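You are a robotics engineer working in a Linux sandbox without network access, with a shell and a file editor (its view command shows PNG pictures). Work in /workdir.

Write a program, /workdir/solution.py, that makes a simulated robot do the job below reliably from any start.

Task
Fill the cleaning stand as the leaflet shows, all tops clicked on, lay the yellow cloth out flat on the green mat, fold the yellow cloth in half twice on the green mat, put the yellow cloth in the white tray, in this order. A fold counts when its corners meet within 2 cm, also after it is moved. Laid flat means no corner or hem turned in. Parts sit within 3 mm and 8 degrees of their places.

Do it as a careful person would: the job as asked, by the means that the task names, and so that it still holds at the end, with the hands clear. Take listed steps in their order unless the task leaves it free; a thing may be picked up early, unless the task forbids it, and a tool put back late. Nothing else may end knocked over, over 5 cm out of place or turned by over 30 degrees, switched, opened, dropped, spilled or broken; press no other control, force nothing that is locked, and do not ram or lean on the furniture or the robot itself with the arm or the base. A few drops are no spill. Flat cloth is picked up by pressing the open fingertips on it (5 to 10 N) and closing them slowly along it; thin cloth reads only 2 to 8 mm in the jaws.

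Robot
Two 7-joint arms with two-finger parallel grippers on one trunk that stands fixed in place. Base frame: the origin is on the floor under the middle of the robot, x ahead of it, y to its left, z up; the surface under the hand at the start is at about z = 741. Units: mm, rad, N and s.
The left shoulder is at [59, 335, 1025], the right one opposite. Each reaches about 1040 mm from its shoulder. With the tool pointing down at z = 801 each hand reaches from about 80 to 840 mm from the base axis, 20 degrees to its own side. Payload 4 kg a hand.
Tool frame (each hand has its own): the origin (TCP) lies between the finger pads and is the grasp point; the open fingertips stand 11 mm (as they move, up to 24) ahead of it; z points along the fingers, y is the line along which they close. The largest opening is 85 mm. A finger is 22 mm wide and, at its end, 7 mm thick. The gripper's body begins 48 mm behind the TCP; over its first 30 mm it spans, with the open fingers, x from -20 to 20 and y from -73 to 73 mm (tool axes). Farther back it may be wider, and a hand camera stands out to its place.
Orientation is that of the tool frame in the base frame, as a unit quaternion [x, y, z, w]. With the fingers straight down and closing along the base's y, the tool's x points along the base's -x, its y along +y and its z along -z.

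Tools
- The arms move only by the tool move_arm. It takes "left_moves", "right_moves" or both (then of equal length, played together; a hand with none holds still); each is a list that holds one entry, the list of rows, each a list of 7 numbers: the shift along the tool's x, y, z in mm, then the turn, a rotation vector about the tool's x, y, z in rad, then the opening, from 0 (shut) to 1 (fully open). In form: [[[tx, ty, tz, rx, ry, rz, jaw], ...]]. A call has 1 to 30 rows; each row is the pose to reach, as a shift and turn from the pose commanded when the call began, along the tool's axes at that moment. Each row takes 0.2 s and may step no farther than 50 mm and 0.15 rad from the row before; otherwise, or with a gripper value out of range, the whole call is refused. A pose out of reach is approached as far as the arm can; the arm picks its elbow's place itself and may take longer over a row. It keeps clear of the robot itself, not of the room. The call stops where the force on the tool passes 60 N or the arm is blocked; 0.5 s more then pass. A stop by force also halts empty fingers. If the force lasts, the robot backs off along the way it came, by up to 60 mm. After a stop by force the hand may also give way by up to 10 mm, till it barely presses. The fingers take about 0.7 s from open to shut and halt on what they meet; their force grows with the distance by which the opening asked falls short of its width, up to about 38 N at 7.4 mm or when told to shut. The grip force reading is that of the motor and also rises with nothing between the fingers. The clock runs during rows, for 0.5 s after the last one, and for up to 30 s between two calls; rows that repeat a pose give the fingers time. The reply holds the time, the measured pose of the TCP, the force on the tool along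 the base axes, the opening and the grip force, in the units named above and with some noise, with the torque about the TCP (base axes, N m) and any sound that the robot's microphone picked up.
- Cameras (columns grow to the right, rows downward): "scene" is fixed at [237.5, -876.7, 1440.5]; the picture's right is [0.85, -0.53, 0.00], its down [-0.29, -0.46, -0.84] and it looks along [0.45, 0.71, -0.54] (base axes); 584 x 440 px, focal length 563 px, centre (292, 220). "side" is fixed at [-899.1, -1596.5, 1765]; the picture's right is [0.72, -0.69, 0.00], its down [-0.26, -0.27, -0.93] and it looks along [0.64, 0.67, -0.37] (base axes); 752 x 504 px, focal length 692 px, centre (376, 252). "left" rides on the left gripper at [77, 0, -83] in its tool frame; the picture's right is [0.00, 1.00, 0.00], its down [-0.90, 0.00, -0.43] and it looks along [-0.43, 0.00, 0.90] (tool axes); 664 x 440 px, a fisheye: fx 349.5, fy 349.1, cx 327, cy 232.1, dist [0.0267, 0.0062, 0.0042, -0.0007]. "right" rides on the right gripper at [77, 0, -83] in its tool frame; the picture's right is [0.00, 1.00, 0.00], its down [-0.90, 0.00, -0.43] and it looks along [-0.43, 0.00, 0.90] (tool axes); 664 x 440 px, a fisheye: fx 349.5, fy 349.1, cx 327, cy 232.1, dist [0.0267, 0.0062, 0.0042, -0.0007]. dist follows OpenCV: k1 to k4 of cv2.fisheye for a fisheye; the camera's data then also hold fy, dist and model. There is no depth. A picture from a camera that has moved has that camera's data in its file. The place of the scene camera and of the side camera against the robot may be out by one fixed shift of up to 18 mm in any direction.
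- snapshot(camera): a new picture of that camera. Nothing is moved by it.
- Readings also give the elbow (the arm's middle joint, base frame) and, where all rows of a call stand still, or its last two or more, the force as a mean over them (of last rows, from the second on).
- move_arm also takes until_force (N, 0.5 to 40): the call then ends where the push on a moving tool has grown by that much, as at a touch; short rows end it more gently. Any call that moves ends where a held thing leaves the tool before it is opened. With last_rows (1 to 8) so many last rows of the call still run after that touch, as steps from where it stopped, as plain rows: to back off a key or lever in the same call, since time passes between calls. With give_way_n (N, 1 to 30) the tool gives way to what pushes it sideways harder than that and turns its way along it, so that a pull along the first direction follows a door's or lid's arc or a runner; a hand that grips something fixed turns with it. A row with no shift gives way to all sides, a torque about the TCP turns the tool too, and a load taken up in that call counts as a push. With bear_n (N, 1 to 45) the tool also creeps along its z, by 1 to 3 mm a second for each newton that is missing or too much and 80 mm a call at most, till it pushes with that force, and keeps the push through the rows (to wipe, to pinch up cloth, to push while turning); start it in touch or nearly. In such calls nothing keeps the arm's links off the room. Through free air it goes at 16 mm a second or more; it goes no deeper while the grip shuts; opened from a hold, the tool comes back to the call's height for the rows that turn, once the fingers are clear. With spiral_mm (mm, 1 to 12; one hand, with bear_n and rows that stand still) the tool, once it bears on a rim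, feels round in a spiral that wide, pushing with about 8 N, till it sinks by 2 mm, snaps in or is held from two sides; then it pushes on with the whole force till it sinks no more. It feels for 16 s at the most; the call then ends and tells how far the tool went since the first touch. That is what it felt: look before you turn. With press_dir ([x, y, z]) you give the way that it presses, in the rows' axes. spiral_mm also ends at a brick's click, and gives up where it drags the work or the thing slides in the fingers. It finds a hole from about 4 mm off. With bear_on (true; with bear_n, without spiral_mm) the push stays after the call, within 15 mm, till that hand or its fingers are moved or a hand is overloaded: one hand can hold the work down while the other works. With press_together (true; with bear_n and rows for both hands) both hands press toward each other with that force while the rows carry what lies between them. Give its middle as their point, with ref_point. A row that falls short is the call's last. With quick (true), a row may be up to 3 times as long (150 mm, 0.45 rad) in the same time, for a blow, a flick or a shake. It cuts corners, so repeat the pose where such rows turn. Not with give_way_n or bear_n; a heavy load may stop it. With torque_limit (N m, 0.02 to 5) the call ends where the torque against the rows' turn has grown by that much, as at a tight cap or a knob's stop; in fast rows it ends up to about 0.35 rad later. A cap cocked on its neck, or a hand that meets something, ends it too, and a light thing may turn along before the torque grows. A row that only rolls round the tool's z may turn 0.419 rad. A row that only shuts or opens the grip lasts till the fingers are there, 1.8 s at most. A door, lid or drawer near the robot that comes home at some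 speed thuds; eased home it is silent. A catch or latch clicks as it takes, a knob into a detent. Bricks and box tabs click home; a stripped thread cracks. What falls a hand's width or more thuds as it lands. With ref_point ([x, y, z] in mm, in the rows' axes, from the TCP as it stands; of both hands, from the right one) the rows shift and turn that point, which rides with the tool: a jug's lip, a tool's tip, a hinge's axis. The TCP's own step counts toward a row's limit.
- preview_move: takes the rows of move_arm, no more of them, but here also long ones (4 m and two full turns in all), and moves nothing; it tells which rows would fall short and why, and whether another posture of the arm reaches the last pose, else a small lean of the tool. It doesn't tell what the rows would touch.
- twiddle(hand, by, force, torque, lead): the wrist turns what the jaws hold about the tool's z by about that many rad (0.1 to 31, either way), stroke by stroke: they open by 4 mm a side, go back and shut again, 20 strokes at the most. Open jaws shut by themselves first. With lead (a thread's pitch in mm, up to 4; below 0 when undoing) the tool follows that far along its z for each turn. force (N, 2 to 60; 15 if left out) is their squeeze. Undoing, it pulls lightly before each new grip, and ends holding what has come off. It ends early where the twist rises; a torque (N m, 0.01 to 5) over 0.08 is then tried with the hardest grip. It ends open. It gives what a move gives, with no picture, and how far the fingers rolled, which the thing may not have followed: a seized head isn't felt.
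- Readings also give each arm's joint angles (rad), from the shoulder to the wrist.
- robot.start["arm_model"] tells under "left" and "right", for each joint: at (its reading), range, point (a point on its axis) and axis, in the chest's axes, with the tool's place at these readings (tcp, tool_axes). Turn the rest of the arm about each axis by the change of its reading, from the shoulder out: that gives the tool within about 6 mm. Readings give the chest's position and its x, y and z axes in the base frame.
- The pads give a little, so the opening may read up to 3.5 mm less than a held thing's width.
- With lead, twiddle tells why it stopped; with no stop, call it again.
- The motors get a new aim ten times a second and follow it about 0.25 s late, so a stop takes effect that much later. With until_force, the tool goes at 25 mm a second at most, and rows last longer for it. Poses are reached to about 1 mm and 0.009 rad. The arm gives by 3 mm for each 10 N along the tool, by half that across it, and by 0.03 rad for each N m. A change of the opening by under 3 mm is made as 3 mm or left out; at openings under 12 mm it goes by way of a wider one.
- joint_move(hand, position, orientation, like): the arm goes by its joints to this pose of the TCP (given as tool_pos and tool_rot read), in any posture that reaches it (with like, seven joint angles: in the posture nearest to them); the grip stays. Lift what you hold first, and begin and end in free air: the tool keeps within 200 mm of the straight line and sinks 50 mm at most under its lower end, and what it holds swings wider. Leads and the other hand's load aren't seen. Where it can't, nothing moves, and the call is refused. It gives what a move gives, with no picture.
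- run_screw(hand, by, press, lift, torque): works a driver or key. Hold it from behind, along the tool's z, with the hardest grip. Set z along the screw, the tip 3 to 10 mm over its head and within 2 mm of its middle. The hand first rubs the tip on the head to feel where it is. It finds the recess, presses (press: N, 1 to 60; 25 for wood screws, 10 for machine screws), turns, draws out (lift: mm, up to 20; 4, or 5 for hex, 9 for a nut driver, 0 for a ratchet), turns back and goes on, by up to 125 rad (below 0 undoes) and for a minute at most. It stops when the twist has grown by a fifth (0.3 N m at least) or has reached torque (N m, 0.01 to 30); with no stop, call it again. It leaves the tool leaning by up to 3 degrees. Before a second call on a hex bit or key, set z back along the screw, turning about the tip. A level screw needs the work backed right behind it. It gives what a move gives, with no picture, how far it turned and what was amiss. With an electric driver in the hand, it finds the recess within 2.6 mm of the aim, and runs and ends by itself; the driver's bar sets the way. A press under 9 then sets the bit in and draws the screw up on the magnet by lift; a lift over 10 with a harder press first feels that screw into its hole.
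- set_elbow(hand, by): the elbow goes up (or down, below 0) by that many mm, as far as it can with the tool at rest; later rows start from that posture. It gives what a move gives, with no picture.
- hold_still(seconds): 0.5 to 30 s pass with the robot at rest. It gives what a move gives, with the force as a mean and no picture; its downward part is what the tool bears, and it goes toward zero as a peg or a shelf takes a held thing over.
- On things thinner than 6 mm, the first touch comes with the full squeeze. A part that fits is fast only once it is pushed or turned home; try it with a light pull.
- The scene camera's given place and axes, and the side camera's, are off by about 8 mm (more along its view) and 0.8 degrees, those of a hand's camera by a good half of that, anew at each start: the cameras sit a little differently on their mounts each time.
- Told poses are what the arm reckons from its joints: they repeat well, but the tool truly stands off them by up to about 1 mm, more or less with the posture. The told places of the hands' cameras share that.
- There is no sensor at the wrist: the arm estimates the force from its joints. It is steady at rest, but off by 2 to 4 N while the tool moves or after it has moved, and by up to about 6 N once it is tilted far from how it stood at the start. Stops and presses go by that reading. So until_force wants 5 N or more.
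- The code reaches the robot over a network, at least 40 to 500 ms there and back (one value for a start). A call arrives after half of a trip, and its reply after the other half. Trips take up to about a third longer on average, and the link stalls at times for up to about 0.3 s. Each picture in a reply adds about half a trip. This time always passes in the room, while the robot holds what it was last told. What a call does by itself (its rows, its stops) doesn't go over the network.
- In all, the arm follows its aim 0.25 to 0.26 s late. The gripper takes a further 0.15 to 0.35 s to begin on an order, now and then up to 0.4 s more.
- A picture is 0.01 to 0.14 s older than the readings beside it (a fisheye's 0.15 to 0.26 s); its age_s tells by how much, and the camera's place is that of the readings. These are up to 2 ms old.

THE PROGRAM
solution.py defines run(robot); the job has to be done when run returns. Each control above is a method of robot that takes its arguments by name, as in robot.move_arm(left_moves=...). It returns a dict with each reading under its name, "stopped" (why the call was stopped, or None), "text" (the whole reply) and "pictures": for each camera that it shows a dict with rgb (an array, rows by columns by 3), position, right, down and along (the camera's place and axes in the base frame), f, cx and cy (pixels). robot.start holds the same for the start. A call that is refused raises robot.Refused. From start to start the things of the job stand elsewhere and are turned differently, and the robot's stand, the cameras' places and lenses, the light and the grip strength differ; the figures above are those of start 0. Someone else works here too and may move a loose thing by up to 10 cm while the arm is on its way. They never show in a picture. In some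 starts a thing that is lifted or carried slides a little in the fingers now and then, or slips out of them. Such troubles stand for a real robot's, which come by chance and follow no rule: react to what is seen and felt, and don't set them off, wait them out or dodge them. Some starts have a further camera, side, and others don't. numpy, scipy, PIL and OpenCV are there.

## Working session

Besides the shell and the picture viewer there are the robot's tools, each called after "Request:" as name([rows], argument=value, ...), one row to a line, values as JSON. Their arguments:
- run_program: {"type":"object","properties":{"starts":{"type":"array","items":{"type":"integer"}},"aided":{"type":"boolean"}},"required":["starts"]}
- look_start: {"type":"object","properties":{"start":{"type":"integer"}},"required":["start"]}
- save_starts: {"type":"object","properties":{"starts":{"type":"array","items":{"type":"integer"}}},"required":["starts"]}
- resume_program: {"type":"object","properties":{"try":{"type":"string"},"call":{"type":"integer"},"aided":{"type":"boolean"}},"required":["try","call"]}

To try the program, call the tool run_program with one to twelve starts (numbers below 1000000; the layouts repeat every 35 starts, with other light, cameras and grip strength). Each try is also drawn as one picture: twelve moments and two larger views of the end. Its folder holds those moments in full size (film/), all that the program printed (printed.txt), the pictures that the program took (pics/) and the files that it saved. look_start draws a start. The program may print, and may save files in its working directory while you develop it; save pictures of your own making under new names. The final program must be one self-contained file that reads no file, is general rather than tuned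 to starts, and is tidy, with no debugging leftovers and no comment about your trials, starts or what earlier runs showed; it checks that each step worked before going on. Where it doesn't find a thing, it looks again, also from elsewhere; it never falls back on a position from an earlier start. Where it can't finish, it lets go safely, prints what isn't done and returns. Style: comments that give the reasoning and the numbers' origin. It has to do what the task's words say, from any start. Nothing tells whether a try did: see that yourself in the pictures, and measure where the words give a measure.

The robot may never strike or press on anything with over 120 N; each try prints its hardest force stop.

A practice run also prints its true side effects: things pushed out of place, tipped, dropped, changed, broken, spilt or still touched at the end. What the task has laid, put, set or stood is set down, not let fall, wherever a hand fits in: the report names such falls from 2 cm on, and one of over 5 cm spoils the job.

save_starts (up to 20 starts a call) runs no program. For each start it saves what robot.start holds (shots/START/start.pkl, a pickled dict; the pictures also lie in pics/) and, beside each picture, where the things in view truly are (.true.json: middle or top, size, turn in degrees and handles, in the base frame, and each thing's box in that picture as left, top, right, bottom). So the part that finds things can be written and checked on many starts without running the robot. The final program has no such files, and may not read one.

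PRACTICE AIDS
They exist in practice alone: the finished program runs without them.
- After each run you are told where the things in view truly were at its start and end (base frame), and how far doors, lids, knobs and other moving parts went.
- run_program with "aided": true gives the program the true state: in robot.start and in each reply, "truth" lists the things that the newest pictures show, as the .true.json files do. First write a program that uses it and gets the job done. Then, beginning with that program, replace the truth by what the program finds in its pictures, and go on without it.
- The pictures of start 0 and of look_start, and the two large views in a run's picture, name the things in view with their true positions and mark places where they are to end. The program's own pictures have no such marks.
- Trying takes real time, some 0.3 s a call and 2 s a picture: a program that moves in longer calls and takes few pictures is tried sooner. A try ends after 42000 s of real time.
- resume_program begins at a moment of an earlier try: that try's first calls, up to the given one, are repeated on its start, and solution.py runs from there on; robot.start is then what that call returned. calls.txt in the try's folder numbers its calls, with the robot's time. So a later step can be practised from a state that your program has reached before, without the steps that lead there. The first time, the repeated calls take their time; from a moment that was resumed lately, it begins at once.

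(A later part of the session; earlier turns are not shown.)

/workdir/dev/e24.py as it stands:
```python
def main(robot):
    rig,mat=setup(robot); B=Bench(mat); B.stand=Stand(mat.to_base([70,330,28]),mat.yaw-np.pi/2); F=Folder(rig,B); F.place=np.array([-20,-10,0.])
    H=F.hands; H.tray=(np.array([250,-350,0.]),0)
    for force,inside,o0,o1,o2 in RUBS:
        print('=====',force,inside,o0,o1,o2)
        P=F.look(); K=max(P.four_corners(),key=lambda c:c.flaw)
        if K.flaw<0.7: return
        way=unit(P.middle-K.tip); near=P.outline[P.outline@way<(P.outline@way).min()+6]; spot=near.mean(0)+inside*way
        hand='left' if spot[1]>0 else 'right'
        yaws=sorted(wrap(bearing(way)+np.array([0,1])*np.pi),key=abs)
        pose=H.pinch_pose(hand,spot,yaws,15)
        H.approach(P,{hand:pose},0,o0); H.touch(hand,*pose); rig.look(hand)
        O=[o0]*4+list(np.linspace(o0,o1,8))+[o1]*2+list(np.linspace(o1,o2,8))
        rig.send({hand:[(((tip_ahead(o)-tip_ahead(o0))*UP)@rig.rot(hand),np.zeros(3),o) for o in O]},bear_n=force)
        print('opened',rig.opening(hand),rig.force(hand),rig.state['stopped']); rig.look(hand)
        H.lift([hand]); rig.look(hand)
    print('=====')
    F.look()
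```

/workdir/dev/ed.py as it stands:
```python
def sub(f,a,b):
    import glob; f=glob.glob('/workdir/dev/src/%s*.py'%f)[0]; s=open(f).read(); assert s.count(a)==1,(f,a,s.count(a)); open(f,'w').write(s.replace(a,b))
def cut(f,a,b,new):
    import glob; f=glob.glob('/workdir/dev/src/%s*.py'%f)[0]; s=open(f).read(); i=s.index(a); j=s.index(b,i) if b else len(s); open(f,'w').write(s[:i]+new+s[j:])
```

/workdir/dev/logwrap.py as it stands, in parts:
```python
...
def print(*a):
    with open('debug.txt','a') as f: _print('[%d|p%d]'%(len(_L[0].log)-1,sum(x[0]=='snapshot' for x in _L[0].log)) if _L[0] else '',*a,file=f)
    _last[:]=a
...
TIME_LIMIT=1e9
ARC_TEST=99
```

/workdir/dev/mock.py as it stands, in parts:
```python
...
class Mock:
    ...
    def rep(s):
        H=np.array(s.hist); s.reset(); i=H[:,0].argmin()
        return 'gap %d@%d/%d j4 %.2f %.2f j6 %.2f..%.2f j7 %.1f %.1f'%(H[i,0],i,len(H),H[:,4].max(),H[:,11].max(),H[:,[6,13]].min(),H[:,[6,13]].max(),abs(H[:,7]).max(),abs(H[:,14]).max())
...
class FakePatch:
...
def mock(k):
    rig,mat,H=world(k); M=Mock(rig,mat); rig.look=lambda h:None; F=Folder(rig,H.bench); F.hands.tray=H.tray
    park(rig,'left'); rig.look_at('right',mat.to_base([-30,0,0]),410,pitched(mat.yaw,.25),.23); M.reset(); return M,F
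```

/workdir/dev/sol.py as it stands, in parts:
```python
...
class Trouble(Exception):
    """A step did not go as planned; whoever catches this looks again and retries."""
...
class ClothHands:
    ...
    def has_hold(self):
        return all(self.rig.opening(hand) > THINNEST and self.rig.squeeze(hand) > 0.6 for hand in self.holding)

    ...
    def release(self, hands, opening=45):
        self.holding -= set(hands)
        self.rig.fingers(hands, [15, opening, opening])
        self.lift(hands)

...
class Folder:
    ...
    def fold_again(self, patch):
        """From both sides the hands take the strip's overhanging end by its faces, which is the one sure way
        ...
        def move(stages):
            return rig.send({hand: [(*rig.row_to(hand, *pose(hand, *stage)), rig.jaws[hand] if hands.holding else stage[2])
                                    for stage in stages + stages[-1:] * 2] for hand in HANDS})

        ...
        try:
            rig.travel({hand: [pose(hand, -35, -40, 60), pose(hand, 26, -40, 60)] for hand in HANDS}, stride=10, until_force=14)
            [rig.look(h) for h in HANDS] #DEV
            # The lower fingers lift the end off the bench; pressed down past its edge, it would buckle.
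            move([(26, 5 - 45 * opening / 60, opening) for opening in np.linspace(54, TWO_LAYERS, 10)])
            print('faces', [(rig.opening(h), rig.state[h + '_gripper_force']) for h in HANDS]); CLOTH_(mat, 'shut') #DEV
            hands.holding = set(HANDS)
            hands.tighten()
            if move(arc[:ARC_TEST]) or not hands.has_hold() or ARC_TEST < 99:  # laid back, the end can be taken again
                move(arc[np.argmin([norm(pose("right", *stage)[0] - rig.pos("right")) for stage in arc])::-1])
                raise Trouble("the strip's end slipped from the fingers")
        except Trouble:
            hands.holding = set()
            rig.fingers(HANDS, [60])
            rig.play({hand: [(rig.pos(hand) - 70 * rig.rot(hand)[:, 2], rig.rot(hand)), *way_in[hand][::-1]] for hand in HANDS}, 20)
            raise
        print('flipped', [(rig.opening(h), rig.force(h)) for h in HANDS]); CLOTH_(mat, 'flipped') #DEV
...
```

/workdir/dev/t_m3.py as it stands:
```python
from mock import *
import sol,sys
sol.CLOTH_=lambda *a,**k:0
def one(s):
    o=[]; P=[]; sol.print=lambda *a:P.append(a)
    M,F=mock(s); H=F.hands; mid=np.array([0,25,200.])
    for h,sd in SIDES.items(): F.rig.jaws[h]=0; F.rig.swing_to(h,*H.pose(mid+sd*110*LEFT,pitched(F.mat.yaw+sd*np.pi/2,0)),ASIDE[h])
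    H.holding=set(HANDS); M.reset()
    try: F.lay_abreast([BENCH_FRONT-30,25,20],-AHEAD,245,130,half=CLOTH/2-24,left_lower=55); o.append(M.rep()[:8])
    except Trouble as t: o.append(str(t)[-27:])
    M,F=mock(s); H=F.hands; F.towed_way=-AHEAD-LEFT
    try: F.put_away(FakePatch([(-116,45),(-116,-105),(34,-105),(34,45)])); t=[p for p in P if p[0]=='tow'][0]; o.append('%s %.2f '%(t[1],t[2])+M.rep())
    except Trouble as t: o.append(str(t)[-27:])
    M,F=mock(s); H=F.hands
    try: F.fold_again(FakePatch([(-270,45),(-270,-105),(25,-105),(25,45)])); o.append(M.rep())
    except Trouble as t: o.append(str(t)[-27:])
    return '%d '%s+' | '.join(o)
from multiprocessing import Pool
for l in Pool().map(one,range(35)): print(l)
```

```bash
cd /workdir && grep -H "] mouth" runs/0{4,5,6,7}*/debug.txt | awk '$3<0.95' | sed 's/runs.//;s/.debug.txt//;s/ERR.*tilt//' | sort -k3 -g | awk '{printf "%s %s %s %s | ", $1,$3,$4,$5; if (NR%4==0) print ""}'
```

```text
052_start12:[223|p54] 0.53 0.89 0/180 | 052_start12:[228|p55] 0.58 -0.58 180/180 | 062_start47:[227|p54] 0.58 0.89 0/180 | 052_start8:[233|p56] 0.59 0.88 0/177 | 
062_start46:[207|p51] 0.63 -0.47 90/90 | 074_start71:[243|p61] 0.65 -0.63 90/90 | 062_start44:[220|p57] 0.66 -0.73 90/90 | 054_start8:[231|p56] 0.68 0.88 0/180 | 
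054_start8:[236|p57] 0.68 -0.57 180/180 | 062_start47:[232|p55] 0.68 -0.56 180/180 | 074_start63:[235|p60] 0.68 0.85 90/90 | 054_start1:[215|p53] 0.69 0.82 90/90 | 
074_start62:[208|p51] 0.69 -0.50 90/90 | 074_start63:[240|p61] 0.70 -0.51 90/90 | 074_start71:[215|p53] 0.71 0.82 90/90 | 052_start21:[206|p51] 0.72 -0.45 90/90 | 
054_start1:[220|p54] 0.72 -0.48 90/90 | 052_start18:[210|p51] 0.76 -0.45 90/90 | 052_start8:[238|p57] 0.76 -0.57 180/177 | 074_start76:[207|p52] 0.76 0.83 90/90 | 
069_start59:[239|p61] 0.78 -0.81 90/90 | 052_start27:[228|p58] 0.79 -0.47 90/90 | 069_start51:[231|p58] 0.79 -0.46 90/90 | 054_start21:[237|p60] 0.80 -0.46 90/90 | 
074_start78:[213|p53] 0.80 0.81 90/90 | 062_start26:[208|p51] 0.81 -0.50 90/90 | 069_start53:[208|p51] 0.83 -0.50 90/90 | 069_start59:[244|p62] 0.83 -0.46 90/90 | 
052_start28:[243|p59] 0.84 -0.46 90/90 | 069_start56:[207|p51] 0.85 -0.51 90/90 | 069_start59:[237|p60] 0.85 0.63 90/90 | 052_start8:[212|p53] 0.86 0.82 90/90 | 
074_start70:[236|p60] 0.86 -0.47 90/90 | 074_start71:[220|p54] 0.87 -0.48 90/90 | 074_start78:[206|p51] 0.87 -0.47 90/90 | 054_start1:[213|p52] 0.88 0.62 90/90 | 
054_start8:[210|p53] 0.89 0.82 90/90 | 074_start78:[218|p54] 0.89 -0.47 90/90 | 074_start71:[213|p52] 0.91 0.61 90/90 | 074_start63:[233|p59] 0.92 0.64 90/90 | 
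054_start1:[208|p51] 0.93 -0.48 90/90 | 054_start8:[203|p51] 0.93 -0.47 90/90 | 074_start71:[208|p51] 0.93 -0.47 90/90 | 069_start57:[180|p47] 0.94 0.87 0/0 | 
```

```bash
cd /workdir && python3 - <<'EOF'
import sys; sys.path.insert(0,'/workdir/dev')
from ed import *
sub('80','''            if move(arc[:ARC_TEST]) or not hands.has_hold() or ARC_TEST < 99:  # laid back''','''            if ARC_TEST: n = ARC_TEST.pop(); move(arc[:n]); move(arc[n - 1::-1]); raise Trouble('test abort') #DEV
            if move(arc) or not hands.has_hold():  # laid back''')
EOF
sed -i 's/^ARC_TEST=99/ARC_TEST=[]/' dev/logwrap.py; printf 'TIME_LIMIT=1900\nARC_TEST=[7]\ndef main(robot): final_run(robot)\n' > dev/e24.py; dev/build.sh dev/e24.py; cd dev; sed -i 's/^sol.CLOTH_=/sol.ARC_TEST=[];sol.CLOTH_=/' t_m3.py; cat > t_m4.py <<'EOF'
from mock import *
import sol,sys
sol.CLOTH_=lambda *a,**k:0; sol.print=lambda *a:0
def one(s):
    sol.ARC_TEST=[7]; M,F=mock(s); H=F.hands
    try: F.fold_again(FakePatch([(-270,45),(-270,-105),(25,-105),(25,45)]))
    except Trouble as t: a=str(t)+' '+M.rep()
    H.release(['left']); H.release(['right'])
    return '%d %s | %s'%(s,a,M.rep())
from multiprocessing import Pool
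for l in Pool().map(one,[6,8,29,34,23,30,14,18,25,21]): print(l)
EOF
python3 t_m4.py
```

```text
6 test abort gap 104@28/77 j4 2.55 2.31 j6 1.01..1.75 j7 2.2 1.9 | gap 296@0/18 j4 2.41 2.13 j6 1.22..1.50 j7 1.7 1.4
8 test abort gap 104@28/77 j4 2.25 2.56 j6 0.90..1.68 j7 1.9 2.3 | gap 296@0/18 j4 2.04 2.46 j6 1.02..1.63 j7 1.5 1.8
29 test abort gap 104@28/77 j4 2.36 2.54 j6 1.14..1.68 j7 2.0 2.3 | gap 296@0/18 j4 2.22 2.40 j6 1.21..1.52 j7 1.5 1.7
34 test abort gap 104@28/77 j4 2.49 2.34 j6 0.98..1.70 j7 2.2 2.0 | gap 296@0/18 j4 2.34 2.20 j6 1.08..1.57 j7 1.7 1.4
23 test abort gap 104@28/76 j4 2.35 2.45 j6 1.12..1.69 j7 1.9 2.2 | gap 296@0/18 j4 2.21 2.29 j6 1.23..1.50 j7 1.5 1.6
30 test abort gap 104@28/76 j4 2.51 2.40 j6 1.05..1.68 j7 2.2 2.1 | gap 296@0/18 j4 2.38 2.24 j6 1.18..1.47 j7 1.7 1.5
14 test abort gap 104@28/77 j4 2.45 2.42 j6 1.04..1.64 j7 2.1 2.1 | gap 296@0/18 j4 2.30 2.28 j6 1.11..1.50 j7 1.6 1.5
18 test abort gap 104@28/77 j4 2.51 2.30 j6 1.02..1.74 j7 2.2 2.0 | gap 296@0/18 j4 2.38 2.12 j6 1.24..1.48 j7 1.6 1.4
25 test abort gap 104@28/77 j4 2.15 1.97 j6 1.01..1.72 j7 1.7 1.5 | gap 296@0/18 j4 1.99 1.79 j6 1.25..1.56 j7 1.3 1.1
21 test abort gap 104@28/77 j4 2.20 1.99 j6 1.04..1.74 j7 1.8 1.6 | gap 296@0/18 j4 2.06 1.80 j6 1.31..1.52 j7 1.4 1.2
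```

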